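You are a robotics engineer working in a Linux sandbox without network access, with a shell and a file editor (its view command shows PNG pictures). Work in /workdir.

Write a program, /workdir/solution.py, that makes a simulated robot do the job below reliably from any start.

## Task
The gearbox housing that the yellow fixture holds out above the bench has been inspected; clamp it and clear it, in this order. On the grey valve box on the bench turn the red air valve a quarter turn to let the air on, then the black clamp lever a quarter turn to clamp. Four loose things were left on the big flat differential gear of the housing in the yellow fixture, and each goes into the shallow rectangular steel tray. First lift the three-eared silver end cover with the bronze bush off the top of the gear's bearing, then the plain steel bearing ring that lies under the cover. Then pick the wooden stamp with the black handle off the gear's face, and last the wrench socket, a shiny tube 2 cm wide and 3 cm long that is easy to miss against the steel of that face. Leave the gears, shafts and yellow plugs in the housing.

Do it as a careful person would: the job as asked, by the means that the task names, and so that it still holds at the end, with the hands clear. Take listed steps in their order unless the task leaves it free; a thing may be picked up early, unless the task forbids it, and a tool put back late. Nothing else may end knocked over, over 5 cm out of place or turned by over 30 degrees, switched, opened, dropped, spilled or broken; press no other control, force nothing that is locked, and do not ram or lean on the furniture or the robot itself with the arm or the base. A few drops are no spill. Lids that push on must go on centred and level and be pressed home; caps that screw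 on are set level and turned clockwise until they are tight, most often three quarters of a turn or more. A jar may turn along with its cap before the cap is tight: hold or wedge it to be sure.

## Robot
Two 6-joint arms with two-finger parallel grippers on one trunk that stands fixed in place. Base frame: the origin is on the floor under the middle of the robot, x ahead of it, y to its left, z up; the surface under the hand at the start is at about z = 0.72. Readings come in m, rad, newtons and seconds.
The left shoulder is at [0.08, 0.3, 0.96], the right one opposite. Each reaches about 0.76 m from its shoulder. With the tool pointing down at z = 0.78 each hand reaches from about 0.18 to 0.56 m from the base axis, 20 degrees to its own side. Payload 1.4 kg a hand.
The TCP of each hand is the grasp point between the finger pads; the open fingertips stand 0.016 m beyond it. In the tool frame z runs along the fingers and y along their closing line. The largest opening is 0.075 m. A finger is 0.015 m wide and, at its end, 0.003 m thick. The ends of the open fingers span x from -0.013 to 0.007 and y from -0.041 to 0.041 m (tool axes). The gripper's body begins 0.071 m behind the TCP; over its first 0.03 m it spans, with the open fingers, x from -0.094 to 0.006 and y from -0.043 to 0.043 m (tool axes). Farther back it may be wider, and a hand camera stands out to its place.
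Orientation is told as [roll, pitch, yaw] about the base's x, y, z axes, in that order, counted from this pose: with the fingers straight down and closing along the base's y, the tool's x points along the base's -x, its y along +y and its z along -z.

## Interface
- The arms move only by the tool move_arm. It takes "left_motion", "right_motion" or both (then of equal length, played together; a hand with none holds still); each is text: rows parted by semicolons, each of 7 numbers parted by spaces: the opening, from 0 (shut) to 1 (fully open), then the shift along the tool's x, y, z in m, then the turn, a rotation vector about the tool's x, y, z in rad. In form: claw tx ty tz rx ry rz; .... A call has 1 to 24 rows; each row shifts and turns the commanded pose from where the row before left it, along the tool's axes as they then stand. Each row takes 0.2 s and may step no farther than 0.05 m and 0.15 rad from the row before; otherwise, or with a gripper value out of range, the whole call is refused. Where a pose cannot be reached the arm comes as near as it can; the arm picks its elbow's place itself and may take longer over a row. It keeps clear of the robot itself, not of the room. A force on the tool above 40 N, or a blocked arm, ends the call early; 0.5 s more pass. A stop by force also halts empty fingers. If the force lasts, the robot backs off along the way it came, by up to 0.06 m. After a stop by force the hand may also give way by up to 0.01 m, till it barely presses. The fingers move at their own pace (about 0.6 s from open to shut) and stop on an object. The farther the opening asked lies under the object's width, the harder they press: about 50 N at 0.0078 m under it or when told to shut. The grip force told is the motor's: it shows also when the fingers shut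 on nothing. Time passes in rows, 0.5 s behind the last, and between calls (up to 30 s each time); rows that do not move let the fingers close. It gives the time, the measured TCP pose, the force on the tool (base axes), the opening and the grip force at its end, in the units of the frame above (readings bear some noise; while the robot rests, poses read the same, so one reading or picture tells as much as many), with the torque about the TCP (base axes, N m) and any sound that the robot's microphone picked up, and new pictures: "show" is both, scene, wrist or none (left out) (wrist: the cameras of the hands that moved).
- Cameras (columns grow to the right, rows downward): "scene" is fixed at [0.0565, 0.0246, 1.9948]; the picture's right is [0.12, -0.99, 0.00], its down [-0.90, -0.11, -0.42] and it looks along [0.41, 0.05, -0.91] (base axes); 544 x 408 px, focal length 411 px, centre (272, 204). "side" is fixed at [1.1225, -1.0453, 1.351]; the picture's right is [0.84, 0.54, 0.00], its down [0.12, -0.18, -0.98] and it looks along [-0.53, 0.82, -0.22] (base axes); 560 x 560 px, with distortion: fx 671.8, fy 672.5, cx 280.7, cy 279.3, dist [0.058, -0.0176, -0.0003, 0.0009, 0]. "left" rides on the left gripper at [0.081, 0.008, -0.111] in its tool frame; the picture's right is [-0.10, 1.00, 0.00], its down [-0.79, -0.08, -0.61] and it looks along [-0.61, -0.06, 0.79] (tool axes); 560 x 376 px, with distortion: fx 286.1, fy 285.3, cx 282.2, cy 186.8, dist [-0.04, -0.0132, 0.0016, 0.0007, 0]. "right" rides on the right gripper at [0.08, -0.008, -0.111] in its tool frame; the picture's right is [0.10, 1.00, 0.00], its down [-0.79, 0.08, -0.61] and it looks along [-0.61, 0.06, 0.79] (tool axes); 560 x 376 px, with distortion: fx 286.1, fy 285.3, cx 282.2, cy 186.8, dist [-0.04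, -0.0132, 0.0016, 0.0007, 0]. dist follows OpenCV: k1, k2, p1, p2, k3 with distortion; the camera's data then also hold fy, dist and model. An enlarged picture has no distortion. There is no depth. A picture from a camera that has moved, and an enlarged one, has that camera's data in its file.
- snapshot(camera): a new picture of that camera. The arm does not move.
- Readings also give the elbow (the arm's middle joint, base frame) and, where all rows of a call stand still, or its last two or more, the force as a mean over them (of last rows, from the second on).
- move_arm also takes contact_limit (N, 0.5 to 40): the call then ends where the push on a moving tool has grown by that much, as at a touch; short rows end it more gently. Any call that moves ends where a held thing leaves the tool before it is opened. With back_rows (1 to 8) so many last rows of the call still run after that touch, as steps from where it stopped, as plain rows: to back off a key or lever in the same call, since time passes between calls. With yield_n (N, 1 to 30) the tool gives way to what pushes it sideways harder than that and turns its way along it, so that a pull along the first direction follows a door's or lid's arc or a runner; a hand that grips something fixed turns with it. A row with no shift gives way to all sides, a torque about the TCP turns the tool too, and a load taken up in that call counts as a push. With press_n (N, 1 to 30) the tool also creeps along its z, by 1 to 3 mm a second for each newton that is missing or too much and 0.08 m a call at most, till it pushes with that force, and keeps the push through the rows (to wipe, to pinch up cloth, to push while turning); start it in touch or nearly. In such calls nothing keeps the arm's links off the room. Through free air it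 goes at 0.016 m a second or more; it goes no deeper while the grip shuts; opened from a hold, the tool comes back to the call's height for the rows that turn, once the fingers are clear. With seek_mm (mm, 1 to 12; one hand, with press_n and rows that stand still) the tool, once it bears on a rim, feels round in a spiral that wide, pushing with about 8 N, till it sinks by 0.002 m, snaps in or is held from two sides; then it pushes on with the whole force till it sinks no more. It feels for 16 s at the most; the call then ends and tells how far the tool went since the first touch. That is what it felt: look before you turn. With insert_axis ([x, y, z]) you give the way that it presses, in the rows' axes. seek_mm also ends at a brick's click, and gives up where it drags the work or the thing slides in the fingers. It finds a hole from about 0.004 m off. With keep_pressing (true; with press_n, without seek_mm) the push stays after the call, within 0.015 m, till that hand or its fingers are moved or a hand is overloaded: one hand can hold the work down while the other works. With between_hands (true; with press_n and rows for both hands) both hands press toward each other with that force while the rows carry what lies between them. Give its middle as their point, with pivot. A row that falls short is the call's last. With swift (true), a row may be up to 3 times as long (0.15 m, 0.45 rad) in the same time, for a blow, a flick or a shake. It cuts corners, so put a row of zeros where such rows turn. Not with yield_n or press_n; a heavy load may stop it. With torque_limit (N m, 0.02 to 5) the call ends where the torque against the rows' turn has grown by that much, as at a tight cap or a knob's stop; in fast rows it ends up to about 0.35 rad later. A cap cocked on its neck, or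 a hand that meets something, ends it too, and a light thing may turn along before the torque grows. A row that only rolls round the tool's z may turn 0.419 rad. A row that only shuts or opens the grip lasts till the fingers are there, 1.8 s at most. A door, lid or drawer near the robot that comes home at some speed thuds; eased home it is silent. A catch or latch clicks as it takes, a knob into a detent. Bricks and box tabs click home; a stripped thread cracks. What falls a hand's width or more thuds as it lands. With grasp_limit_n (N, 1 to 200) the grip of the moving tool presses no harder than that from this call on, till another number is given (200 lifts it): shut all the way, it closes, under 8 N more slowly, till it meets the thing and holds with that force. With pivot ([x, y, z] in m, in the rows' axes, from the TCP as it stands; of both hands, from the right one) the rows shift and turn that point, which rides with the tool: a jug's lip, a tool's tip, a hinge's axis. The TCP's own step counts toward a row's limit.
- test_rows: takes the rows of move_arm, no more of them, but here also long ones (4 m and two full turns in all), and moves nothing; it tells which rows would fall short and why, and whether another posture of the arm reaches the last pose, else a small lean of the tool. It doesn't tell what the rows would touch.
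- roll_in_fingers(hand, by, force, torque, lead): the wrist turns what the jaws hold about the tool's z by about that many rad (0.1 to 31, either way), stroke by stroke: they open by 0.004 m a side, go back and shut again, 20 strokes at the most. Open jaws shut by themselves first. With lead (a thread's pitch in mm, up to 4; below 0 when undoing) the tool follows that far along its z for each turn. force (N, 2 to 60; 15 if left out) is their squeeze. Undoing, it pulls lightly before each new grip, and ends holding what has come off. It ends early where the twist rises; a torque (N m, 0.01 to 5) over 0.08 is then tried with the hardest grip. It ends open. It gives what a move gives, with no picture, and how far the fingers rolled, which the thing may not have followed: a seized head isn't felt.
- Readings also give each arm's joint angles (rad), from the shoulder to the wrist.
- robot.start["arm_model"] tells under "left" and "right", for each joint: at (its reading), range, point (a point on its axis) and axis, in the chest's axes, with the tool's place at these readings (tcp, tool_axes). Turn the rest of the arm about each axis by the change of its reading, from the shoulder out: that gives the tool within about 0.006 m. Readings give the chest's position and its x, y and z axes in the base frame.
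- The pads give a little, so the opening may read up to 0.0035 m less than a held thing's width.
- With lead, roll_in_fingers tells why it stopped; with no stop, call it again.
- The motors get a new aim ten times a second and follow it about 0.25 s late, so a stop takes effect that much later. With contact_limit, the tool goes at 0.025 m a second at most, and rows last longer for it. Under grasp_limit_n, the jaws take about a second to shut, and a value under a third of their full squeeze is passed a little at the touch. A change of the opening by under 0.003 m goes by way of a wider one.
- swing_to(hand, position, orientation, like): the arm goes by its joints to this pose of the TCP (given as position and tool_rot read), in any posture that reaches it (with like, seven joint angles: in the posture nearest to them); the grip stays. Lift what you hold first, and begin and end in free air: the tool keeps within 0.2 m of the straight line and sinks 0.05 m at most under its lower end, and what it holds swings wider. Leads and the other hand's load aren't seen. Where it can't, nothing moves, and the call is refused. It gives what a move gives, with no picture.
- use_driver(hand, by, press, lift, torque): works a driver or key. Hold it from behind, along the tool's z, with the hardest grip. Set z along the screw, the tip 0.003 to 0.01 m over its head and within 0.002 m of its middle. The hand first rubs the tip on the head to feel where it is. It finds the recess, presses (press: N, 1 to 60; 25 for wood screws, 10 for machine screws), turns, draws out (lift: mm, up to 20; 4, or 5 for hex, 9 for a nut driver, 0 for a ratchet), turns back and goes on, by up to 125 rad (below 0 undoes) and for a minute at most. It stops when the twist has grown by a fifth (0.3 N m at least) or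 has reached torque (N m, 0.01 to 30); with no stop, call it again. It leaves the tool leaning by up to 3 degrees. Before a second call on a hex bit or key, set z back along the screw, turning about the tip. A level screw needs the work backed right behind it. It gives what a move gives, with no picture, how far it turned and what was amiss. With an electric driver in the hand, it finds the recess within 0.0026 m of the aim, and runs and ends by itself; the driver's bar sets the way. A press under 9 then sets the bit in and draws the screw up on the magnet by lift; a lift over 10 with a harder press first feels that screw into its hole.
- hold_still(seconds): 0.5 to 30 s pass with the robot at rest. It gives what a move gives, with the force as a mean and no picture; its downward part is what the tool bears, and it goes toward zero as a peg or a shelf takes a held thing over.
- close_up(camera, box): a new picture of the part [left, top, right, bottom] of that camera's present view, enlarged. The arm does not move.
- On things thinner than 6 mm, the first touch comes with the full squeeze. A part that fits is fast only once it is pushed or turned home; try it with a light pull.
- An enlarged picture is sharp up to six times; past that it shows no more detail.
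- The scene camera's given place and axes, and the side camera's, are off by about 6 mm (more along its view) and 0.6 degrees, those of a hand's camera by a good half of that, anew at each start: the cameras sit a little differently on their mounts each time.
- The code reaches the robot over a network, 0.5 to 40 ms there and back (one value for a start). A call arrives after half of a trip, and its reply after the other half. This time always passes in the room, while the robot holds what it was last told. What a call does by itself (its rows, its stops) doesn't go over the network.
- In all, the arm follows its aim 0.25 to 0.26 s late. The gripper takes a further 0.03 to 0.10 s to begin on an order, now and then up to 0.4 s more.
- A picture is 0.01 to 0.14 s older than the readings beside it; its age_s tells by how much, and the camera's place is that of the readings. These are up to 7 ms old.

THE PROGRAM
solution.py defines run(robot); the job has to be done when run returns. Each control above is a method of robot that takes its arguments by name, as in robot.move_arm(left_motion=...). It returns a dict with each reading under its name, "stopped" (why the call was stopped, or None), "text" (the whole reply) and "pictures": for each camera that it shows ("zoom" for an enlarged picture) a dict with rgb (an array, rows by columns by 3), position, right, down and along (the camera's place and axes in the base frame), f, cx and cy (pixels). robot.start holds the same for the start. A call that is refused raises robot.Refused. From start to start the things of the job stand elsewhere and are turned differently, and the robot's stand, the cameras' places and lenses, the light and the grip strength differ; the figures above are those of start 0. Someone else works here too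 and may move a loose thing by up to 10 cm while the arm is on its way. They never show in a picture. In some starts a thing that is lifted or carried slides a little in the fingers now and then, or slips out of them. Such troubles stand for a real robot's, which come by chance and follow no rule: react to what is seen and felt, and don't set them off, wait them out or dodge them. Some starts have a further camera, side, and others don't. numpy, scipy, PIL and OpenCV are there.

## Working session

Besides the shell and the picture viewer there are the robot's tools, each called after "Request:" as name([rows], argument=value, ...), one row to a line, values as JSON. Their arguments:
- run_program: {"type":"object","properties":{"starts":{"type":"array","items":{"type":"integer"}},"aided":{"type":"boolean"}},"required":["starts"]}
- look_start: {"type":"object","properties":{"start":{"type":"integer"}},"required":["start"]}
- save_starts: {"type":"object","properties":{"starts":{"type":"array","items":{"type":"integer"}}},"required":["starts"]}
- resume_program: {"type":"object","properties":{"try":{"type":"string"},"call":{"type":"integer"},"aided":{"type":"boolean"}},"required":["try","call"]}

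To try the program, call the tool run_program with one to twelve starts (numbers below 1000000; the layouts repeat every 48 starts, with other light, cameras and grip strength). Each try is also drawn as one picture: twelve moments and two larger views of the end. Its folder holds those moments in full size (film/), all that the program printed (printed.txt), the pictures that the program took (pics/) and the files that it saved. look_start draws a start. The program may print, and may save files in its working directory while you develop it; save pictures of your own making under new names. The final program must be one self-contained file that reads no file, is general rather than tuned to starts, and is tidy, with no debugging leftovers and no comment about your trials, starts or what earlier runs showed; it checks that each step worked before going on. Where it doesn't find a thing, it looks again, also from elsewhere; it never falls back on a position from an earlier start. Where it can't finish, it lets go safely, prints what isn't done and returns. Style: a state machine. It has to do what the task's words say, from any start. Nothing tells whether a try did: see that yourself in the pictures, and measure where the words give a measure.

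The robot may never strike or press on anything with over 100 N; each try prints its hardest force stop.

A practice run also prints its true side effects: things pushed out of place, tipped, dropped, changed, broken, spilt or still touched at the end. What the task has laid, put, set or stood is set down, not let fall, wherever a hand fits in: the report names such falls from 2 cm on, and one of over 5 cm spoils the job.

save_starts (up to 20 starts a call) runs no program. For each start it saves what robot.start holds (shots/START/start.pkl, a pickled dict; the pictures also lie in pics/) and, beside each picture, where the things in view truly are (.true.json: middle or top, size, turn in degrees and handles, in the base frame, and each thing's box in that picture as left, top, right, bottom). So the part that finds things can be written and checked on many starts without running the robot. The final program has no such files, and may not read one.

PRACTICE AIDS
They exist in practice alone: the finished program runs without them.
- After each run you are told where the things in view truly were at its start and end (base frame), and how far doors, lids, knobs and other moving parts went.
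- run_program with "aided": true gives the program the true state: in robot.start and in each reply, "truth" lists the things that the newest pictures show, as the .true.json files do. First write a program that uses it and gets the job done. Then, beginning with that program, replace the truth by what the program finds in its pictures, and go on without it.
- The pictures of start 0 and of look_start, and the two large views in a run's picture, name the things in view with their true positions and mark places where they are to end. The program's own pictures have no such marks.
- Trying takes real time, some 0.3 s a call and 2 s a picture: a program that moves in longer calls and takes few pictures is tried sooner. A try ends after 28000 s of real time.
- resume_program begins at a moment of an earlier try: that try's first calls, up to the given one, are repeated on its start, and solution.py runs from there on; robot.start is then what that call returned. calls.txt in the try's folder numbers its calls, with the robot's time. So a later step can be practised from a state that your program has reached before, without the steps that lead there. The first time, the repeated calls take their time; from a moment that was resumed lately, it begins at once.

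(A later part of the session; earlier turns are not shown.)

```bash
cd /workdir; cat src/30_vision.py src/40_arm.py
```

```text
# ---------------------------------------------------------------- pictures and model fitting

class View:
    """A picture without distortion, and the pinhole camera that took it."""

    def __init__(self, picture):
        self.eye = np.array(picture['position'], float)
        self.axes = squared(np.stack([picture[k] for k in ('right', 'down', 'along')], 1))
        self.f = float(picture['f'])
        self.centre = np.array([picture['cx'], picture['cy']]) - 0.5
        self.rgb = np.ascontiguousarray(picture['rgb'])
        self.size = np.array(self.rgb.shape[1::-1])
        if picture.get('dist') is not None:
            ideal = np.array([[self.f, 0, self.centre[0]], [0, self.f, self.centre[1]], [0, 0, 1]])
            real = ideal.copy()
            real[1, 1] = picture.get('fy', self.f)
            maps = cv2.initUndistortRectifyMap(real, np.array(picture['dist'], float), None, ideal,
                                               tuple(self.size), cv2.CV_32FC1)
            self.rgb = cv2.remap(self.rgb, *maps, cv2.INTER_CUBIC, borderMode=cv2.BORDER_REPLICATE)
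        self.tone = np.log(self.rgb.astype(np.float32) + 15)
        self.tone -= np.median(self.tone - self.tone.mean(2, keepdims=True), axis=(0, 1)) + np.median(self.tone)
        self.maps = {}

    def placed(self, pose):
        view = copy.copy(self)
        view.eye, view.axes = pose
        return view

    def pixels(self, points):
        local = (points - self.eye) @ self.axes
        return self.centre + self.f * local[..., :2] / np.maximum(local[..., 2:], 1e-3)

    def on_plane(self, pixels, z):
        rays = np.concatenate([(pixels - self.centre) / self.f, np.ones_like(pixels[..., :1])], -1) @ self.axes.T
        return self.eye + rays * (z - self.eye[2]) / rays[..., 2:]

    def shows(self, points, border=2):
        pixels = self.pixels(points)
        return ((pixels > border) & (pixels < self.size - 1 - border)).all(-1)

    def edge_map(self, blur):
        """Edge strength, evened out over the picture, as a vector at twice the edge's angle."""
        if blur not in self.maps:
            tone = cv2.GaussianBlur(self.tone, (0, 0), 1.0)
            du, dv = cv2.Sobel(tone, -1, 1, 0) / 8, cv2.Sobel(tone, -1, 0, 1) / 8
            power = (du * du + dv * dv).mean(2)
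            scale = cv2.GaussianBlur(power, (0, 0), 2.5) + 0.5 * power + 0.012 ** 2
            field = np.dstack([(dv * dv - du * du).mean(2) / scale, (-2 * du * dv).mean(2) / scale])
            self.maps[blur] = cv2.GaussianBlur(field, (0, 0), blur) if blur else field
        return self.maps[blur]

    def tint_map(self, tint):
        """From 0 to 1: how much each pixel has that colour."""
        if tint not in self.maps:
            red, green, blue = cv2.split(cv2.GaussianBlur(self.tone, (0, 0), 0.7))
            self.maps[tint] = {
                'tan': np.exp(-((red - green - 0.19) / 0.12) ** 2 - ((green - blue - 0.42) / 0.24) ** 2),
                'red': np.clip((red - green - np.abs(green - blue) - 0.15) / 0.3, 0, 1),
                'black': np.clip((-np.maximum(red, blue) - 0.15) / 0.5, 0, 1)}[tint]
        return self.maps[tint]


class Sketch:
    """What a view would show of some things, to be scored for many trial moves of them at once."""

    def __init__(self, view, things, others=(), border=4, most=600):
        pairs, tints, spots = map(np.concatenate, zip(*(thing.sketch(view, 3.0) for thing in things)))
        free = view.shows(pairs[:, 0], border)
        for thing in (*things, *others):
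            free[free] = ~thing.hides(pairs[free, 0], view.eye)
        kept = np.nonzero(free)[0][::free.sum() // most + 1]
        self.view, self.pairs = view, pairs[kept]
        self.spots = {tint: spots[kept][tints[kept] == tint] for tint in sorted(set(tints[kept]) - {None})}

    def scores(self, turns, shifts, blur=0):
        """Edge and tint scores when the things' points p go to turn @ p + shift."""
        view = self.view
        matrices = np.float32(view.axes.T @ turns)
        offsets = np.float32((shifts - view.eye) @ view.axes)[..., None]

        def project(points):
            local = matrices @ np.float32(points.T) + offsets
            scale = np.float32(view.f) / np.maximum(local[:, 2], 1e-3)
            return local[:, 0] * scale + np.float32(view.centre[0]), local[:, 1] * scale + np.float32(view.centre[1])

        if not len(self.pairs):
            return np.zeros((2, len(turns)))
        (u, v), (du, dv) = project(self.pairs[:, 0]), project(self.pairs[:, 1])
        du, dv = du - u, dv - v
        field = cv2.remap(view.edge_map(blur), u, v, cv2.INTER_LINEAR)
        edges = (field[..., 0] * (du * du - dv * dv) + field[..., 1] * 2 * du * dv) / (du * du + dv * dv + 1e-9)
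        tints = [cv2.remap(view.tint_map(tint), *project(spots), cv2.INTER_LINEAR).mean(1)
                 for tint, spots in self.spots.items()]
        return np.array([edges.mean(1), np.mean(tints, axis=0) if tints else np.zeros(len(turns))])


class Fit:
    """The rigid move of sketched things that their views bear out best, found by differential evolution.

    The move is a shift and a turn about the pivot, within about `spread` (x, y, z in m, then rad)."""

    def __init__(self, sketches, pivot, spread, samples=2000, pull=0.02, allowed=None):
        self.sketches, self.pivot, self.spread = sketches, np.array(pivot, float), np.array(spread, float)
        self.pull, self.allowed = pull, allowed
        random = np.random.default_rng(0)
        pool = random.uniform(-1, 1, (samples, 6))
        merits = np.concatenate([self.merits(part, 2.5) for part in np.array_split(pool, samples // 500 + 1)])
        size = 120 if samples > 1000 else 50
        pool = pool[np.argsort(-merits)[:size]]
        for blur, rounds, leaders in ((2.5, 12, size // 2), (1.2, 12, size // 4), (0, 22, size // 10)):
            merits = self.merits(pool, blur)
            for _ in range(rounds):
                leader = pool[random.choice(np.argsort(-merits)[:leaders], size)]
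                stride = random.uniform(0.2, 0.9, (size, 1))
                near = np.argsort(np.linalg.norm((leader[:, None] - pool) * (self.spread > 0), axis=2), axis=1)
                a, b = pool[near[np.arange(size), random.integers(0, size // 4, (2, size))]]
                trials = leader + stride * (a - b) + random.normal(0, 0.004 * (blur + 0.3), (size, 6))
                trials = np.clip(trials, -1.5, 1.5)
                gains = self.merits(trials, blur)
                better = gains > merits
                pool[better], merits[better] = trials[better], gains[better]
        best = pool[merits.argmax()][None]
        (self.turn,), (self.shift,) = self.moves(best)
        self.edges, self.tint = np.mean([s.scores(*self.moves(best))[:, 0] for s in sketches], axis=0)

    def moves(self, trials):
        turns = Rotation.from_rotvec(trials[:, 3:] * self.spread[3:]).as_matrix()
        return turns, self.pivot - turns @ self.pivot + trials[:, :3] * self.spread[:3]

    def merits(self, trials, blur):
        edges, tints = np.mean([s.scores(*self.moves(trials), blur) for s in self.sketches], axis=0)
        merits = edges + (0.05 + 0.1 * blur) * tints - self.pull * (trials ** 2 * (self.spread > 0)).sum(1)
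        if self.allowed:
            merits -= ~self.allowed(self.pivot + trials[:, :3] * self.spread[:3])
        return merits

    def carried(self, thing):
        return Thing(thing.shape, self.turn @ thing.at + self.shift, thing.yaw + bearing(self.turn[:, 0]))

    def undone(self, pose):
        """A camera's or hand's pose, moved the other way, so that the things may stay where they are."""
        return Pose(self.shift, self.turn).inward(pose)


def seek(views, things, reach, swing=0.0, others=(), samples=2000, allowed=None):
    """The things, slid together by up to reach (m) and turned by up to swing (deg) to fit the views, and the fit."""
    for narrow in (False, True):
        spread = np.r_[np.broadcast_to(reach, 2), 0, 0, 0, math.radians(swing)]
        if narrow:
            spread = np.minimum(spread, [0.004, 0.004, 0, 0, 0, 0.08])
        sketches = [Sketch(view, things, others, *((4, 600) if narrow else (-999, 150))) for view in views]
        fit = Fit(sketches, things[0].at, spread, 500 if narrow else samples, 0.005, allowed)
        things = [fit.carried(thing) for thing in things]
    return things, fit


def blobs(view, tint, z):
    """Where the patches of a tint lie, if they are at height z; the largest first."""
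    _, _, stats, middles = cv2.connectedComponentsWithStats(np.uint8(view.tint_map(tint) > 0.5))
    areas = stats[1:, cv2.CC_STAT_AREA]
    return [view.on_plane(middles[1 + k], z) for k in np.argsort(-areas)[:8] if areas[k] >= 8]


def odd_spot(view, gear, others):
    """Where a small upright thing breaks the circles of the gear's turned face, and how clearly."""
    radii = np.arange(0.057, 0.0895, 0.001)
    face = (gear.at + np.array([level(angle) for angle in np.arange(0, 360, 0.75)])[:, None] * radii[:, None]
            + UP * np.interp(radii, [0.062, 0.065], [0.0095, 0.0005])[:, None])
    tone = cv2.remap(cv2.GaussianBlur(view.tone, (0, 0), 0.8), np.float32(view.pixels(face)), None, cv2.INTER_LINEAR)
    steps = np.abs(2 * tone - np.roll(tone, 2, 0) - np.roll(tone, -2, 0)).mean(2)
    steps = np.clip(steps / np.maximum(np.median(steps, axis=0), np.median(steps) + 1e-4) - 2, 0, 4)
    face = face.reshape(-1, 3)
    hidden = np.any([thing.hides(face, view.eye) for thing in (gear, *others)], axis=0)
    steps[cv2.dilate(np.uint8(hidden).reshape(steps.shape), np.ones((9, 7))) > 0] = 0
    slopes, grid = (view.eye - face) / (view.eye - face)[:, 2:], np.arange(-0.1005, 0.101, 0.001)
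    votes = [np.histogram2d(*(face - gear.at + slopes * (z - face[:, 2:])).T[:2], grid, weights=steps.ravel())[0]
             for z in gear.at[2] + np.linspace(0.004, 0.024, 5)]
    votes = cv2.GaussianBlur(np.mean(votes, axis=0), (0, 0), 5)
    return gear.at + np.r_[grid[list(np.unravel_index(votes.argmax(), votes.shape))] + 0.0005, 0], votes.max()


# ---------------------------------------------------------------- the arms

class Trouble(Exception):
    """A step did not work out."""


class Chain:
    """The joints of one arm, to tell beforehand which poses it reaches."""

    def __init__(self, start, side):
        model = start['arm_model'][side]
        chest, origin = np.array(start['chest axes'], float).T, np.array(start['chest position'], float)
        free = [k for k, (low, high) in enumerate(model['range']) if high > low]
        self.at = np.array(model['at'])[free]
        self.low, self.high = np.array(model['range'])[free].T + [[0.04], [-0.04]]
        self.low[2] = 0.42  # a stretched elbow leaves no room for corrections
        self.points = np.array(model['point'])[free] @ chest.T + origin
        self.axes = np.array(model['axis'])[free] @ chest.T
        self.tool = Pose(chest @ model['tcp'] + origin, squared(chest @ np.array(model['tool_axes']).T))
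        self.shoulder = self.points[1]

    def forward(self, angles):
        turn, shift, points, axes = np.eye(3), np.zeros(3), [], []
        for point, axis, change in zip(self.points, self.axes, angles - self.at):
            points.append(turn @ point + shift)
            axes.append(turn @ axis)
            joint = rot(axis * change)
            turn, shift = turn @ joint, turn @ (point - joint @ point) + shift
        return Pose(turn @ self.tool.at + shift, turn @ self.tool.axes), np.array(points), np.array(axes)

    def reaches(self, pose):
        angles = self.at
        for _ in range(30):
            tool, points, axes = self.forward(angles)
            miss = np.r_[pose.at - tool.at, 0.2 * cv2.Rodrigues(pose.axes @ tool.axes.T)[0].ravel()]
            if np.linalg.norm(miss) < 5e-4:
                return True
            jacobian = np.vstack([np.cross(axes, tool.at - points).T, 0.2 * axes.T])
            step = jacobian.T @ np.linalg.solve(jacobian @ jacobian.T + 1e-5 * np.eye(6), miss)
            angles = np.clip(angles + step / max(1, np.abs(step).max() / 0.4), self.low, self.high)
        return False


class Hand:
    """One arm. Its poses are true ones: the readings plus an error that the hand's camera measures."""

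    def __init__(self, robot, side):
        self.robot, self.side, self.reply = robot, side, robot.start
        self.outward = 1 if side == 'left' else -1
        self.chain = Chain(robot.start, side)
        self.home = self.command = self.reading()
        self.claw, self.laden = 1.0, False
        self.offset, self.twist = np.zeros(3), np.eye(3)
        self.site, self.errors = None, {}
        self.mount = self.find_mount(View(robot.start['pictures'][side]))

    def find_mount(self, view):
        """Where the camera sits on the hand, from its picture of the open fingers."""
        view = view.placed(self.reading().inward(Pose(view.eye, view.axes)))
        fit = Fit([Sketch(view, [Thing(OPEN_FINGERS, np.zeros(3))])], view.eye, [0.013] * 3 + [0.012] * 3, 3000)
        return fit.undone(Pose(view.eye, view.axes)) if fit.edges > 0.35 else Pose(view.eye, view.axes)

    def reading(self):
        turn = Rotation.from_euler('xyz', self.reply[self.side + '_tool_rot']).as_matrix()
        return Pose(np.array(self.reply[self.side + '_position'], float), turn @ TOOL_DOWN)

    def pose(self):
        reading = self.reading()
        return Pose(reading.at + self.offset, reading.axes @ self.twist)

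    def as_read(self, pose):
        return Pose(pose.at - self.offset, pose.axes @ self.twist.T)

    def width(self):
        return self.reply[self.side + '_grip_width']

    def force(self):
        return np.array(self.reply[self.side + '_contact_force'])

    def reaches(self, *poses):
        return all(self.chain.reaches(self.as_read(pose)) for pose in poses)

    def heading_to(self, point):
        return bearing(point - self.chain.shoulder)

    def steepest(self, at, heading, dips):
        """The pose at a point with the first of the dips that the arm can take."""
        poses = [Pose(at, attitude(heading, dip)) for dip in dips]
        return next((pose for pose in poses if self.reaches(pose)), poses[-1])

    def work_at(self, site):
        """Take up the error last measured at a site; it differs from site to site."""
        self.site = site
        self.offset, self.twist = self.errors.get(site, (np.zeros(3), np.eye(3)))

    def send(self, rows, **options):
        """Play rows. Gives how many of them ran, since a row that is out of reach ends the call."""
        text = '; '.join(' '.join('%.5f' % value for value in (self.claw, *row)) for row in rows)
        self.reply = self.robot.move_arm(**{self.side + '_motion': text}, **options)
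        stopped, short = self.reply['stopped'], re.search(r'out of reach.*?row (\d+)', self.reply['text'])
        for row in rows:
            self.command = self.command.outward(Pose(row[:3], rot(row[3:])))
        sagging = self.laden and np.linalg.norm(self.command.at - self.reading().at) < 0.06
        if stopped or short:
            self.command = self.reading()
        if stopped and not (sagging and 'blocked' in stopped):
            raise Trouble('the %s arm %s' % (self.side, stopped))
        return int(short[1]) if short else len(rows)

    def steps(self, goals, pace):
        """Poses on straight lines from the commanded one through the goals, starting and ending gently."""
        knots = [self.command, *goals]
        turns = [rotvec(a.axes.T @ b.axes) for a, b in zip(knots, goals)]
        run = np.cumsum([0] + [max(np.linalg.norm(b.at - a.at), np.linalg.norm(turn) / 3, 1e-6)
                               for a, b, turn in zip(knots, goals, turns)])
        count = math.ceil(run[-1] / pace) + 1
        strides = np.minimum(np.minimum(np.arange(count), np.arange(count)[::-1]) + 1, 2)
        places = np.interp(np.cumsum(strides) / strides.sum() * run[-1], run, np.arange(len(knots)))
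        return [Pose(knots[k].at + (place - k) * (knots[k + 1].at - knots[k].at),
                     knots[k].axes @ rot((place - k) * turns[k]))
                for place, k in zip(places, np.minimum(places.astype(int), len(turns) - 1))]

    def follow(self, goals, pace, lead=0.03, **options):
        """Go through the goals, leading the command by what the soft joints now trail it, up to lead (m)."""
        reading = self.reading()
        lag = np.r_[self.command.at - reading.at, rotvec(self.command.axes @ reading.axes.T)]
        lag *= min(1.0, lead / (np.linalg.norm(lag[:3]) + 1e-9))
        poses = self.steps([Pose(goal.at + lag[:3], rot(lag[3:]) @ goal.axes) for goal in map(self.as_read, goals)], pace)
        for _ in range(8):
            rows = [before.inward(pose) for before, pose in zip([self.command, *poses], poses[:24])]
            poses = poses[self.send([np.r_[row.at, rotvec(row.axes)] for row in rows], **options):]
            if not poses:
                return
            poses = self.steps(poses[1:] or poses, pace)
        raise Trouble('the way is beyond the reach of the %s arm' % self.side)

    def travel(self, *goals, **options):
        self.follow(goals, 0.035, **options)

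    def creep(self, *goals, **options):
        self.follow(goals, 0.008, **options)

    def miss(self, goal):
        return np.linalg.norm(goal.at - self.pose().at)

    def settle(self, goal, within=0.002, tries=3):
        for _ in range(tries):
            if self.miss(goal) > within:
                self.creep(goal)

    def open_to(self, width, **options):
        self.claw = min(width / FULL_OPENING, 1.0)
        self.send(np.zeros((3, 6)), **options)

    def look(self):
        self.reply = self.robot.hold_still(seconds=0.5)
        picture = self.robot.snapshot(camera=self.side)['pictures'][self.side]
        return View(picture).placed(self.pose().outward(self.mount))

    def register(self, things, shift, turn):
        """Look at known things and correct the hand's error, by up to shift (m) and turn (deg). Gives the view."""
        view, pose = self.look(), self.pose()
        wide = turn > 5
        for spread, samples, border, most in (((shift, turn), 30000 if wide else 4000, -50 if wide else -5, 200),
                                              ((shift / 3, turn / 4), 1000, 4, 600)):
            fit = Fit([Sketch(view, things, (), border, most)], pose.point([0, 0, -0.1]),
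                      np.repeat([spread[0], math.radians(spread[1])], 3), samples)
            pose = fit.undone(pose)
            view = view.placed(pose.outward(self.mount))
        if fit.edges < 0.17:
            raise Trouble('the %s hand does not recognise what is before it' % self.side)
        self.offset, self.twist = pose.at - self.reading().at, self.reading().axes.T @ pose.axes
        self.errors[self.site] = self.offset, self.twist
        return view

    def outline(self, opening):
        """Balls (centres in the tool's axes, radii) that stand for the fingers, the body and the camera."""
        balls = [(x, side * (opening * 500 + y), z, 1.5)
                 for z, upper, thick in FINGER_SECTIONS for side in (1, -1)
                 for x, y in ((3.5, 1.5), (3.5, thick - 1.5), (upper / 2, thick - 1.5), (upper + 1.5, 1.5))]
        balls += [(x, y, z, 6) for x in (0, -45, -88) for y in (-50, -25, 0, 25, 50) for z in (-72, -100)]
        balls += [(-40, 0, z, 40) for z in (-140, -180, -220)]
        balls += [(x, 8 * self.outward, -115, radius) for x, radius in ((20, 9), (38, 9), (56, 9), (81, 15))]
        balls = np.array(balls) / 1000.0
        return balls[:, :3], balls[:, 3]

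    def clearance(self, at, axes, opening, obstacles):
        """The least gap between the hand and the obstacles, for one tool position or many."""
        centres, radii = self.outline(opening)
        points = np.asarray(at)[..., None, :] + centres @ axes.T
        return np.min([(thing.distance(points) - radii).min(-1) for thing in obstacles], axis=0)
```

```bash
cd /workdir; cat src/50_job.py; cat dev/debug.py; ls src dev runs
```

```text
# ---------------------------------------------------------------- the job

class Part:
    """A loose thing to be cleared, and how to hold it: all lengths in metres."""

    def __init__(self, name, shape, hold, opening, width, radius, corner):
        self.name, self.shape = name, shape
        self.hold = hold        # height above its foot at which the fingers cross its axis
        self.opening = opening  # of the jaws as they come in
        self.width = width      # of the jaws when they hold it
        self.radius = radius    # of the room it needs in the tray
        self.corner = corner    # of the tray that it goes to
        self.thing = None       # where it stands now
        self.done = False


class Job:
    """A state machine: each state does one step, checks it, and returns the next state."""

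    def __init__(self, robot):
        self.robot = robot
        self.hands = [Hand(robot, 'left'), Hand(robot, 'right')]
        self.scene = View(robot.start['pictures']['scene'])
        self.cover = Part('end cover', COVER, 0.0165, 0.069, 0.054, 0.047, (1, 1))
        self.ring = Part('bearing ring', RING, 0.009, 0.075, 0.067, 0.035, (-1, -1))
        self.stamp = Part('stamp', STAMP, 0.052, 0.050, 0.024, 0.028, (1, -1))
        self.socket = Part('socket', SOCKET, 0.020, 0.042, 0.021, 0.012, (-1, 1))
        self.parts = [self.cover, self.ring, self.stamp, self.socket]
        self.turned = []
        self.gear = self.box = self.tray = self.levers = None
        self.hand = self.turner = self.picker = self.grip = self.corners = None

    # ---- looking

    def overview(self):
        self.scene = View(self.robot.snapshot(camera='scene')['pictures']['scene'])
        return self.scene

    def close_up(self, point, radius):
        half = radius * self.scene.f / np.linalg.norm(point - self.scene.eye) * self.scene.size / self.scene.size[1]
        corner = np.clip(self.scene.pixels(point) - half, 0, self.scene.size - 2 * half)
        box = [int(value) for value in (*corner, *(corner + 2 * half))]
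        return View(self.robot.close_up(camera='scene', box=box)['pictures']['zoom'])

    def find_box(self):
        found = []
        for blob in blobs(self.scene, 'red', BENCH_Z + BOX_HEIGHT + 0.025):
            box = Thing(VALVE_BOX, blob - UP * 0.025)
            things = [box, Thing(lever('red'), box.at, -90), Thing(lever('black'), box.world(BLACK_PIVOT))]
            found.append(seek([self.scene], things, 0.035, 100, samples=5000))
        things, fit = max(found, key=lambda pair: pair[1].edges, default=(None, None))
        if not found or fit.edges < 0.3:
            raise Trouble('the valve box is not in sight')
        (self.box, *self.levers), _ = seek([self.close_up(things[0].world([0.02, -0.09, 0]), 0.16)], things, 0.008, 8)

    def find_gear(self):
        at = np.array([0.6, 0.0, FACE_Z])
        things = [Thing(GEAR, at), Thing(RING, at + UP * SEAT), Thing(COVER, at + UP * (SEAT + 0.016))]
        (gear, ring, cover), fit = seek([self.scene], things, (0.3, 0.6), samples=40000)
        if fit.edges < 0.2:
            raise Trouble('the gear is not in sight')
        view = self.close_up(gear.at, 0.17)
        (gear, self.ring.thing, self.cover.thing), _ = seek([view], [gear, ring, cover], 0.006, samples=1000)
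        (housing,), _ = seek([view], [Thing(HOUSING, gear.at, self.box.yaw)], 0.002, 10, [gear], 1000)
        self.gear = Thing(GEAR + HOUSING, gear.at, housing.yaw)

    def find_tray(self):
        """Near where it was seen last, or else anywhere on the bench."""
        searches = [(self.tray, 0.12, 20000)] if self.tray else []
        for guess, reach, samples in searches + [(Thing(TRAY, [0.42, 0, BENCH_Z]), (0.3, 0.6), 100000)]:
            (tray,), fit = seek([self.scene], [guess], reach, 90, samples=samples)
            if fit.edges > 0.3:
                return self.move_tray(tray)
        raise Trouble('the tray is not in sight')

    def move_tray(self, tray):
        """What lies in the tray has gone along with it."""
        if self.tray:
            tray.yaw = self.tray.yaw + wrap(2 * (tray.yaw - self.tray.yaw)) / 2
            for part in self.parts:
                if part.done:
                    part.thing = Thing(part.shape, tray.world(self.tray.local(part.thing.at)),
                                       part.thing.yaw + tray.yaw - self.tray.yaw)
        self.tray = tray

    def on_gear(self, but=None):
        return [self.gear] + [p.thing for p in self.parts if p.thing and not p.done and p is not but]

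    def find_on_gear(self, part, views):
        """The cover and the ring on the bearing, the others anywhere on the face."""
        if part in (self.cover, self.ring):
            (part.thing,), fit = seek(views, [part.thing], 0.008, 0, self.on_gear(part))
            return fit.edges

        def on_face(points):
            return np.abs(np.linalg.norm(points - self.gear.at, axis=1) - 0.078) < 0.018

        (thing,), _ = seek(views, [Thing(part.shape, self.gear.at)], 0.096, 90 * (part is self.stamp),
                           samples=30000, allowed=on_face)
        (part.thing,), fit = seek(views, [thing], 0.004, 10 * (part is self.stamp), self.on_gear(part))
        return fit.edges

    # ---- ways

    def part(self):
        return next((part for part in self.parts if not part.done), None)

    def before_gear(self, z):
        """A pose in the free column of air between the robot and the housing."""
        heading = self.picker.heading_to(self.gear.at)
        at = self.gear.at - level(heading) * np.interp(z, [1.15, 1.27], [0.26, 0.23])
        dip = np.interp(z, [0.93, 1.27], [60, 30])
        return self.picker.steepest(np.r_[at[:2], z], heading, dip + np.array([0, -4, 6, -8, 12, -12, -16]))

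    def above_tray(self):
        heading = self.picker.heading_to(self.tray.at)
        return self.picker.steepest(self.tray.at - level(heading) * 0.02 + UP * 0.15, heading, (62, 56, 70, 50, 78, 44))

    def plan_grip(self, part):
        """The reachable way to hold a part that leaves the most room round the fingers and the camera."""
        hand, middle = self.picker, part.thing.at + UP * part.hold
        straight, plans = hand.heading_to(middle), []
        for swing, dip in itertools.product(range(-60, 61, 4), range(0, 46, 3)):
            pose = Pose(middle, attitude(straight + swing, dip)).moved(back=SHORT)
            way = np.array([pose.moved(back).at for back in (0, 0.015, 0.03, 0.05)])
            gap = hand.clearance(way, pose.axes, part.opening, self.on_gear(part)).min()
            plans.append((min(gap, 0.012) + 1e-4 * dip - 5e-5 * abs(swing), gap, pose))
        for _, gap, pose in sorted(plans, key=lambda plan: -plan[0]):
            if gap > -0.002 and hand.reaches(pose.moved(up=0.005), pose.moved(back=0.05, up=0.012)):
                return pose
        raise Trouble('there is no room to take the %s' % part.name)

    def plan_place(self, part):
        """The reachable pose, towards the part's corner of the tray, that leaves room round the part and the hand."""
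        hand, tray = self.picker, self.tray
        straight = hand.heading_to(tray.at)
        if self.corners is None:
            self.corners = np.sign(level(straight) @ spin(tray.yaw))[:2]
        laid = [Thing(TRAY_WALLS, tray.at, tray.yaw)] + [p.thing for p in self.parts if p.done]
        obstacles = laid + [self.box, *self.levers, SHOULDERS]
        spots = np.array([(x, y, TRAY_FLOOR) for x in np.arange(-0.06, 0.061, 0.006)
                          for y in np.arange(-0.08, 0.081, 0.008)])
        room = np.min([thing.distance(tray.world(spots) + UP * 0.005) for thing in laid], axis=0) - part.radius
        merits = np.minimum(room, 0.012) + 0.06 * spots[:, :2] @ (self.corners * part.corner)
        best = np.argsort(-merits)[:25]
        plans = []
        for swing, dip in itertools.product(range(-45, 46, 15), range(28, 85, 4)):
            axes = attitude(straight + swing, dip)
            centres, radii = hand.outline(part.opening)
            hang = -((centres + [0, 0, -SHORT]) @ axes[2] - radii)
            height = max(part.hold, hang[:-4].max())
            if height - hang[-4:].max() > 0.003:
                places = tray.world(spots[best]) + UP * height - axes[:, 2] * SHORT
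                gaps = hand.clearance(places, axes, part.opening, obstacles)
                plans += [(merit + min(gap, 0.008) - 2e-4 * dip - 3e-5 * abs(swing), Pose(at, axes))
                          for merit, gap, at in zip(merits[best], gaps, places)]
        for _, pose in sorted(plans, key=lambda plan: -plan[0])[:800]:
            if hand.reaches(pose, pose.moved(up=0.06)):
                return pose
        raise Trouble('the tray is out of reach')

    def holding(self, part):
        return abs(self.picker.width() - part.width) < 0.007

    # ---- states

    def survey(self):
        self.find_box()
        self.find_gear()
        self.find_tray()
        self.turner, self.picker = (min(self.hands, key=lambda hand: np.linalg.norm(hand.chain.shoulder - at))
                                    for at in (self.box.world(BLACK_PIVOT / 2), self.gear.at))
        return self.turn_lever

    def above_levers(self):
        middle = self.box.world(BLACK_PIVOT / 2)
        heading = self.turner.heading_to(middle)
        return self.turner.steepest(middle - level(heading) * 0.08 + UP * 0.115, heading, (62, 58, 54, 50, 46, 42))

    def turn_lever(self):
        """Push the next lever round to its stop with the shut fingers: the red one to the back, the black one right."""
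        hand = self.hand = self.turner
        index = len(self.turned)
        name, sense, stop = (('red air valve', 1, 0), ('black clamp lever', -1, -90))[index]
        if hand.site != 'levers':
            hand.work_at('levers')
            hand.open_to(0.0)
            hand.travel(self.above_levers())
            hand.register([self.box, *self.levers], 0.035, 10)
        handle = self.levers[index]
        home = Thing(handle.shape, handle.at, self.box.yaw + stop)
        heading = hand.heading_to(handle.at)
        axes = hand.steepest(handle.at + level(heading) * 0.05 + UP * 0.05, heading, (66, 62, 58, 54, 50, 46)).axes
        angles = handle.yaw + sense * np.arange(-60, sense * wrap(home.yaw - handle.yaw) + 10, 2)
        arc = np.array([handle.at + level(angle) * 0.046 + UP * 0.009 - axes[:, 2] * 0.013 for angle in angles])
        first = max(np.argmax(hand.clearance(arc, axes, 0.0, [handle]) < 0.010) - 1, 0)
        last = first + np.argmax(hand.clearance(arc[first:], axes, 0.0, [home]) < 0.0) + 3
        self.stroke([Pose(at, axes) for at in arc[first:last + 1]])
        view = hand.register([self.box], 0.008, 2)
        (self.levers[index],), fit = seek([view], [home], 0.0, 70)
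        if fit.tint > 0.3 and abs(wrap(self.levers[index].yaw - home.yaw)) < 3:
            self.turned.append(name)
        return self.turn_lever if len(self.turned) < 2 else self.leave_levers

    def stroke(self, way):
        """Push along a way until its end, a firm stop, or a lever that snaps free; then rise."""
        hand, places = self.turner, np.array([pose.at for pose in way])
        hand.travel(way[0].moved(up=0.05))
        hand.settle(way[0].moved(up=0.05))
        hand.creep(way[0])
        stalls = 0
        for _ in range(30):
            at = hand.pose().at
            gaps = np.linalg.norm((places - at)[:, :2], axis=1)
            left = len(way) - 1 - gaps.argmin()
            if left == 0 or gaps.min() > 0.010 or stalls > (2 if left < 7 else 8):
                break
            hand.creep(way[min(gaps.argmin() + 6, len(way) - 1)], lead=0.09)
            stalls = stalls + 1 if np.linalg.norm((hand.pose().at - at)[:2]) < 0.0015 else 0
        hand.creep(hand.pose(), lead=0.0)
        hand.travel(hand.pose().moved(up=0.06), self.above_levers(), lead=0.0)

    def leave_levers(self):
        hand = self.turner
        heading = hand.outward * 50
        hand.work_at(None)
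        hand.claw = 1.0
        if hand is not self.picker:
            hand.travel(Pose(hand.chain.shoulder + level(heading) * 0.3 + UP * 0.02, attitude(heading, 80)))
        return self.view_gear

    def view_gear(self):
        """Rise before the housing and find the parts that are still on the gear."""
        hand = self.hand = self.picker
        part, known = self.part(), 'gear' in hand.errors
        low = [self.before_gear(z) for z in (0.95, 1.1) if hand.pose().at[2] < z + 0.03]
        hand.work_at('gear')
        hand.claw = part.opening / FULL_OPENING
        hand.travel(*low, self.before_gear(1.27))
        self.overview()
        above = self.close_up(self.gear.at, 0.13)
        for other in (self.ring if self.cover.done else self.cover, self.stamp):
            if not other.done:
                self.find_on_gear(other, [above])
        view = hand.register(self.on_gear(self.socket), *((0.008, 2) if known else (0.03, 11)))
        if self.cover.done:
            at, clearness = odd_spot(above, self.gear, self.on_gear(self.socket)[1:])
            (self.socket.thing,), _ = seek([above, view], [Thing(SOCKET, at)], 0.003, 0, self.on_gear(self.socket), 500)
        return self.approach

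    def aim(self, part, axes, shift, turn):
        """The grip pose after a new look at the gear and at the part on it."""
        view = self.picker.register(self.on_gear(), shift, turn)
        (thing,), fit = seek([view], [part.thing], 0.003, 3 * (part is self.stamp), self.on_gear(part), 500)
        if fit.edges > 0.2:
            part.thing = thing
        elif part is not self.socket:
            raise Trouble('the %s is not where it was' % part.name)
        return Pose(part.thing.at + UP * part.hold, axes).moved(back=SHORT)

    def approach(self):
        hand, part = self.picker, self.part()
        self.grip = self.plan_grip(part)
        for back, up, shift, turn in ((0.09, 0.02, 0.012, 4), (0.05, 0.008, 0.008, 2.5), (0.028, 0.003, 0.004, 1)):
            hand.follow([self.grip.moved(back, up)], back / 4)
            self.grip = self.aim(part, self.grip.axes, shift, turn)
        return self.take

    def raised(self, pose, back, up):
        """A pose moved back and up, with the fingers as much flatter as the arm's reach asks."""
        return self.picker.steepest(pose.moved(back, up).at, bearing(pose.axes[:, 2]), dip_of(pose.axes) - np.arange(14))

    def take(self):
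        hand, part = self.picker, self.part()
        hand.creep(self.grip.moved(back=0.018, up=0.001))
        if abs(self.grip.inward(hand.pose()).at[1]) > 0.0015:
            hand.creep(self.grip.moved(back=0.013, up=0.001))
        hand.creep(self.grip)
        hand.settle(self.grip)
        hand.open_to(0.0)
        if not self.holding(part):
            raise Trouble('the fingers did not get the %s' % part.name)
        hand.laden = True
        start = hand.pose()
        for _ in range(3):
            if hand.pose().at[2] < start.at[2] + 0.02:
                hand.creep(self.raised(start, 0.004, 0.027))
        hand.travel(self.raised(start, 0.06, 0.045), self.raised(start, 0.11, 0.06), self.before_gear(1.27))
        return self.carry

    def carry(self):
        hand, part = self.picker, self.part()
        known = 'tray' in hand.errors
        hand.work_at('tray')
        hand.travel(self.before_gear(1.1), self.before_gear(0.95))
        self.overview()
        self.find_tray()
        hand.travel(self.above_tray())
        hand.register([self.tray, self.box, *self.levers], *((0.012, 3) if known else (0.035, 10)))
        if not self.holding(part):
            raise Trouble('the %s has left the fingers' % part.name)
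        return self.lay_down

    def lay_down(self):
        """Lower the part until its edge is down, then let it swing flat in a light grip."""
        hand, part = self.picker, self.part()
        place = self.plan_place(part)
        edge = part.radius * math.sin(math.radians(abs(dip_of(place.axes) - dip_of(self.grip.axes))))
        hand.travel(place.moved(up=0.08))
        hand.register([self.tray, self.box, *self.levers], 0.012, 4)
        hand.creep(place.moved(up=0.06))
        hand.creep(place.moved(up=edge + 0.028))
        hand.creep(place.moved(up=edge))
        hand.creep(place, lead=0.0, grasp_limit_n=6)
        hand.laden = False
        hand.open_to(part.opening, grasp_limit_n=200)
        hand.creep(place.moved(back=0.01, up=0.035), lead=0.0)
        hand.travel(place.moved(back=0.03, up=0.09), self.above_tray())
        middle = place.point([0, 0, SHORT])
        turned = bearing(place.axes[:, 2]) - bearing(self.grip.axes[:, 2])
        guess = Thing(part.shape, np.r_[middle[:2], BENCH_Z + TRAY_FLOOR], part.thing.yaw + turned)
        view = hand.register([self.tray, self.box, *self.levers], 0.012, 3)
        (part.thing,), fit = seek([view], [guess], 0.03, 30 * (part is self.stamp))
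        part.done = True
        return self.view_gear if self.part() else self.withdraw

    def withdraw(self):
        self.picker.work_at(None)
        self.picker.claw = 1.0
        self.picker.travel(self.before_gear(0.95))

    def run(self):
        state = self.survey
        while state:
            state = state()


def run(robot):
    Job(robot).run()


# ================================================================ development logging
import time as _time, traceback as _tb
np.set_printoptions(suppress=True, linewidth=220, precision=1)
_S = {'n': 0, 'truth': {}, 't0': _time.time(), 'job': None, 'sim': 0}
_NAMES = {id(COVER): 'bearing end cover', id(RING): 'bearing outer ring', id(STAMP): 'inspection stamp', id(SOCKET): 'socket', id(TRAY): 'steel drip tray'}

def _log(*a):
    with open('log.txt', 'a') as f: print('[%5.1f]' % _S['sim'], *a, file=f)
    if a[0] in ('TROUBLE', '  STOP', '  SOUND') or a[0].startswith('END'): print('[%5.1f]' % _S['sim'], *[str(x)[:150] for x in a])

def _save(view, things, tag, others=()):
    _S['n'] += 1
    s = 2 if view.size[0] == 560 else 1.5
    im = cv2.resize(view.rgb, None, fx=s, fy=s, interpolation=cv2.INTER_CUBIC)
    for u, v in np.rint((view.pixels(Sketch(view, things, others, 0, 3000).pairs[:, 0]) + .5) * s - .5).astype(int):
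        im[v, max(u - 1, 0):u + 1] = (255, 0, 0)
    if view.size[0] == 560: im = im[::-1, ::-1].copy()
    cv2.putText(im, '%d %s' % (_S['n'], tag), (6, im.shape[0] - 8), 0, 0.7, (255, 255, 0), 2)
    cv2.imwrite('d%03d.jpg' % _S['n'], im[..., ::-1])
    return _S['n']

_fit = Fit.__init__
def _f(self, *a, **k):
    _fit(self, *a, **k); _S['fit'] = self
Fit.__init__ = _f

_seek = seek
def seek(views, things, *a, **k):
    out, fit = _seek(views, things, *a, **k)
    name = _NAMES.get(id(things[0].shape), 'other%d' % len(things[0].shape))
    n = [_save(v, out, name) for v in views if v.size[0] == 560 or v.f > 600]
    _log('  seek', name, n, 'at', out[0].at[:2] * 1000, 'yaw %.0f' % out[0].yaw, 'moved', (out[0].at - things[0].at)[:2] * 1000, 'e %.2f t %.2f' % (fit.edges, fit.tint))
    return out, fit

_reg = Hand.register
def _r(self, things, *a, **k):
    before = self.offset.copy()
    try:
        view = _reg(self, things, *a, **k)
    finally:
        f = _S['fit']; v = f.sketches[0].view
        n = _save(v.placed(f.undone(Pose(v.eye, v.axes))), things, 'reg %s %.2f' % (self.site, f.edges))
        _log('  register', self.site, n, a, 'e %.2f' % f.edges, 'offset', self.offset * 1000, 'change', (self.offset - before) * 1000, 'twist', np.degrees(rotvec(self.twist)))
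    return view
Hand.register = _r

_follow = Hand.follow
def _s(self, goals, pace, *a, **k):
    _follow(self, goals, pace, *a, **k)
    _log('  move', goals[-1].at * 1000, 'dip %.0f' % dip_of(goals[-1].axes), 'miss', (goals[-1].at - self.pose().at) * 1000, 'lag', (self.command.at - self.reading().at) * 1000, 'w %.1f' % (self.width() * 1000), 'elbow', self.reply[self.side + '_joint angles'][3])
Hand.follow = _s

_send = Hand.send
def _se(self, rows, **k):
    try: return _send(self, rows, **k)
    finally:
        _S['sim'] = self.reply['time_s']; _S.setdefault('trace', []).append(0)
        if 'heard:' in self.reply['text']: _log('  heard', re.search('heard:.*', self.reply['text'])[0])
        if self.reply['stopped']: _log('  STOP', self.reply['stopped'])
        if 'out of reach' in self.reply['text']: _log('  STOP', re.search('out of reach.*', self.reply['text'])[0][40:])
        _r = self.reading()
        with open('moves.txt', 'a') as f: print('[%5.1f]' % _S['sim'], self.side, len(rows), 'cmd', self.command.at * 1000, 'read-cmd', (_r.at - self.command.at) * 1000, np.degrees(rotvec(_r.axes @ self.command.axes.T)), 'F', self.force(), 'w %.1f' % (self.width() * 1000), np.round(self.reply[self.side + '_joint angles'], 2).tolist(), repr([l for l in self.reply['text'].split('\n') if not l.startswith(('left_', 'right_', 'chest', 'time_s', 'left joints', 'right joints'))]), file=f)
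        if not np.any(rows): _log('  jaws', self.claw, self.width(), 'F', self.force())
Hand.send = _se

class _Robot:
    def __init__(self, r): self._r = r
    def __getattr__(self, k):
        f = getattr(self._r, k)
        if k not in ('snapshot', 'close_up'): return f
        def g(**kw):
            out = f(**kw)
            for t in out.get('truth') or []:
                if t['name'] in list(_NAMES.values()) + ['red air valve', 'black clamp lever']:
                    c = np.array(t['centre']); old = _S['truth'].get(t['name'])
                    if old is None or np.linalg.norm(c - old) > 0.0015:
                        _log('    TRUTH', t['name'], c * 1000, t.get('yaw'), t.get('foot_top_z')); _S['truth'][t['name']] = c
            return out
        return g

def _wrap(name):
    f = getattr(Job, name)
    def g(self, *a):
        if not name.startswith('plan'): _log('STATE', name, getattr(self.part(), 'name', ''), 'real %.0f' % (_time.time() - _S['t0']))
        try: out = f(self, *a)
        except Trouble as e:
            _log('TROUBLE', e); raise
        if name.startswith('plan') and isinstance(out, Pose):
            obs = self.on_gear(a[0]) if name == 'plan_grip' else [Thing(TRAY_WALLS, self.tray.at, self.tray.yaw), self.box, SHOULDERS] + [p.thing for p in self.parts if p.done]
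            _log('  ' + name, out.at * 1000, 'heading %.0f dip %.0f' % (bearing(out.axes[:, 2]), -math.degrees(math.asin(out.axes[2, 2]))), 'gap %.1f' % (1000 * self.picker.clearance(out.at, out.axes, a[0].opening, obs)), 'local', self.tray.local(out.at) * 1000 if name == 'plan_place' else '')
        return out
    g.__name__ = name
    setattr(Job, name, g)
import inspect as _inspect
for _n, _m in list(vars(Job).items()):
    if _n.startswith('plan') or _n in ('survey', 'turn_lever', 'leave_levers', 'view_gear', 'approach', 'take', 'carry', 'lay_down', 'withdraw', 'recover', 'search', 'check_tray', 'fetch', 'give_up', 'check_lever', 'view_tray'): _wrap(_n)

_run = run
def run(robot):
    try: _run(_Robot(robot))
    except Trouble: pass
    except Exception: print(_tb.format_exc()[-500:]); _log(_tb.format_exc())
    _log('END real %.0f' % (_time.time() - _S['t0']))
dev:
base.py
debug.py
e1.py
e2.py
e3.py
e4.py
g1.py
kin.py
lib.py
s1.py
s2.py
sh.py
t1.py
t2.py
t3.py
t4.py
t5.py
t6.py
t7.py
util.py

runs:
002_start1
005_start0
006_start0
007_start0
008_start0
009_start0
009_start2
009_start34
009_start6
009_start8
010_start0
010_start15
010_start34
011_start0
012_start0
013_start0
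013_start15
013_start8
014_start8
015_start8
016_start8
017_start15
017_start3
017_start4
017_start8
018_start15

src:
10_geometry.py
20_shapes.py
30_vision.py
40_arm.py
50_job.py
```

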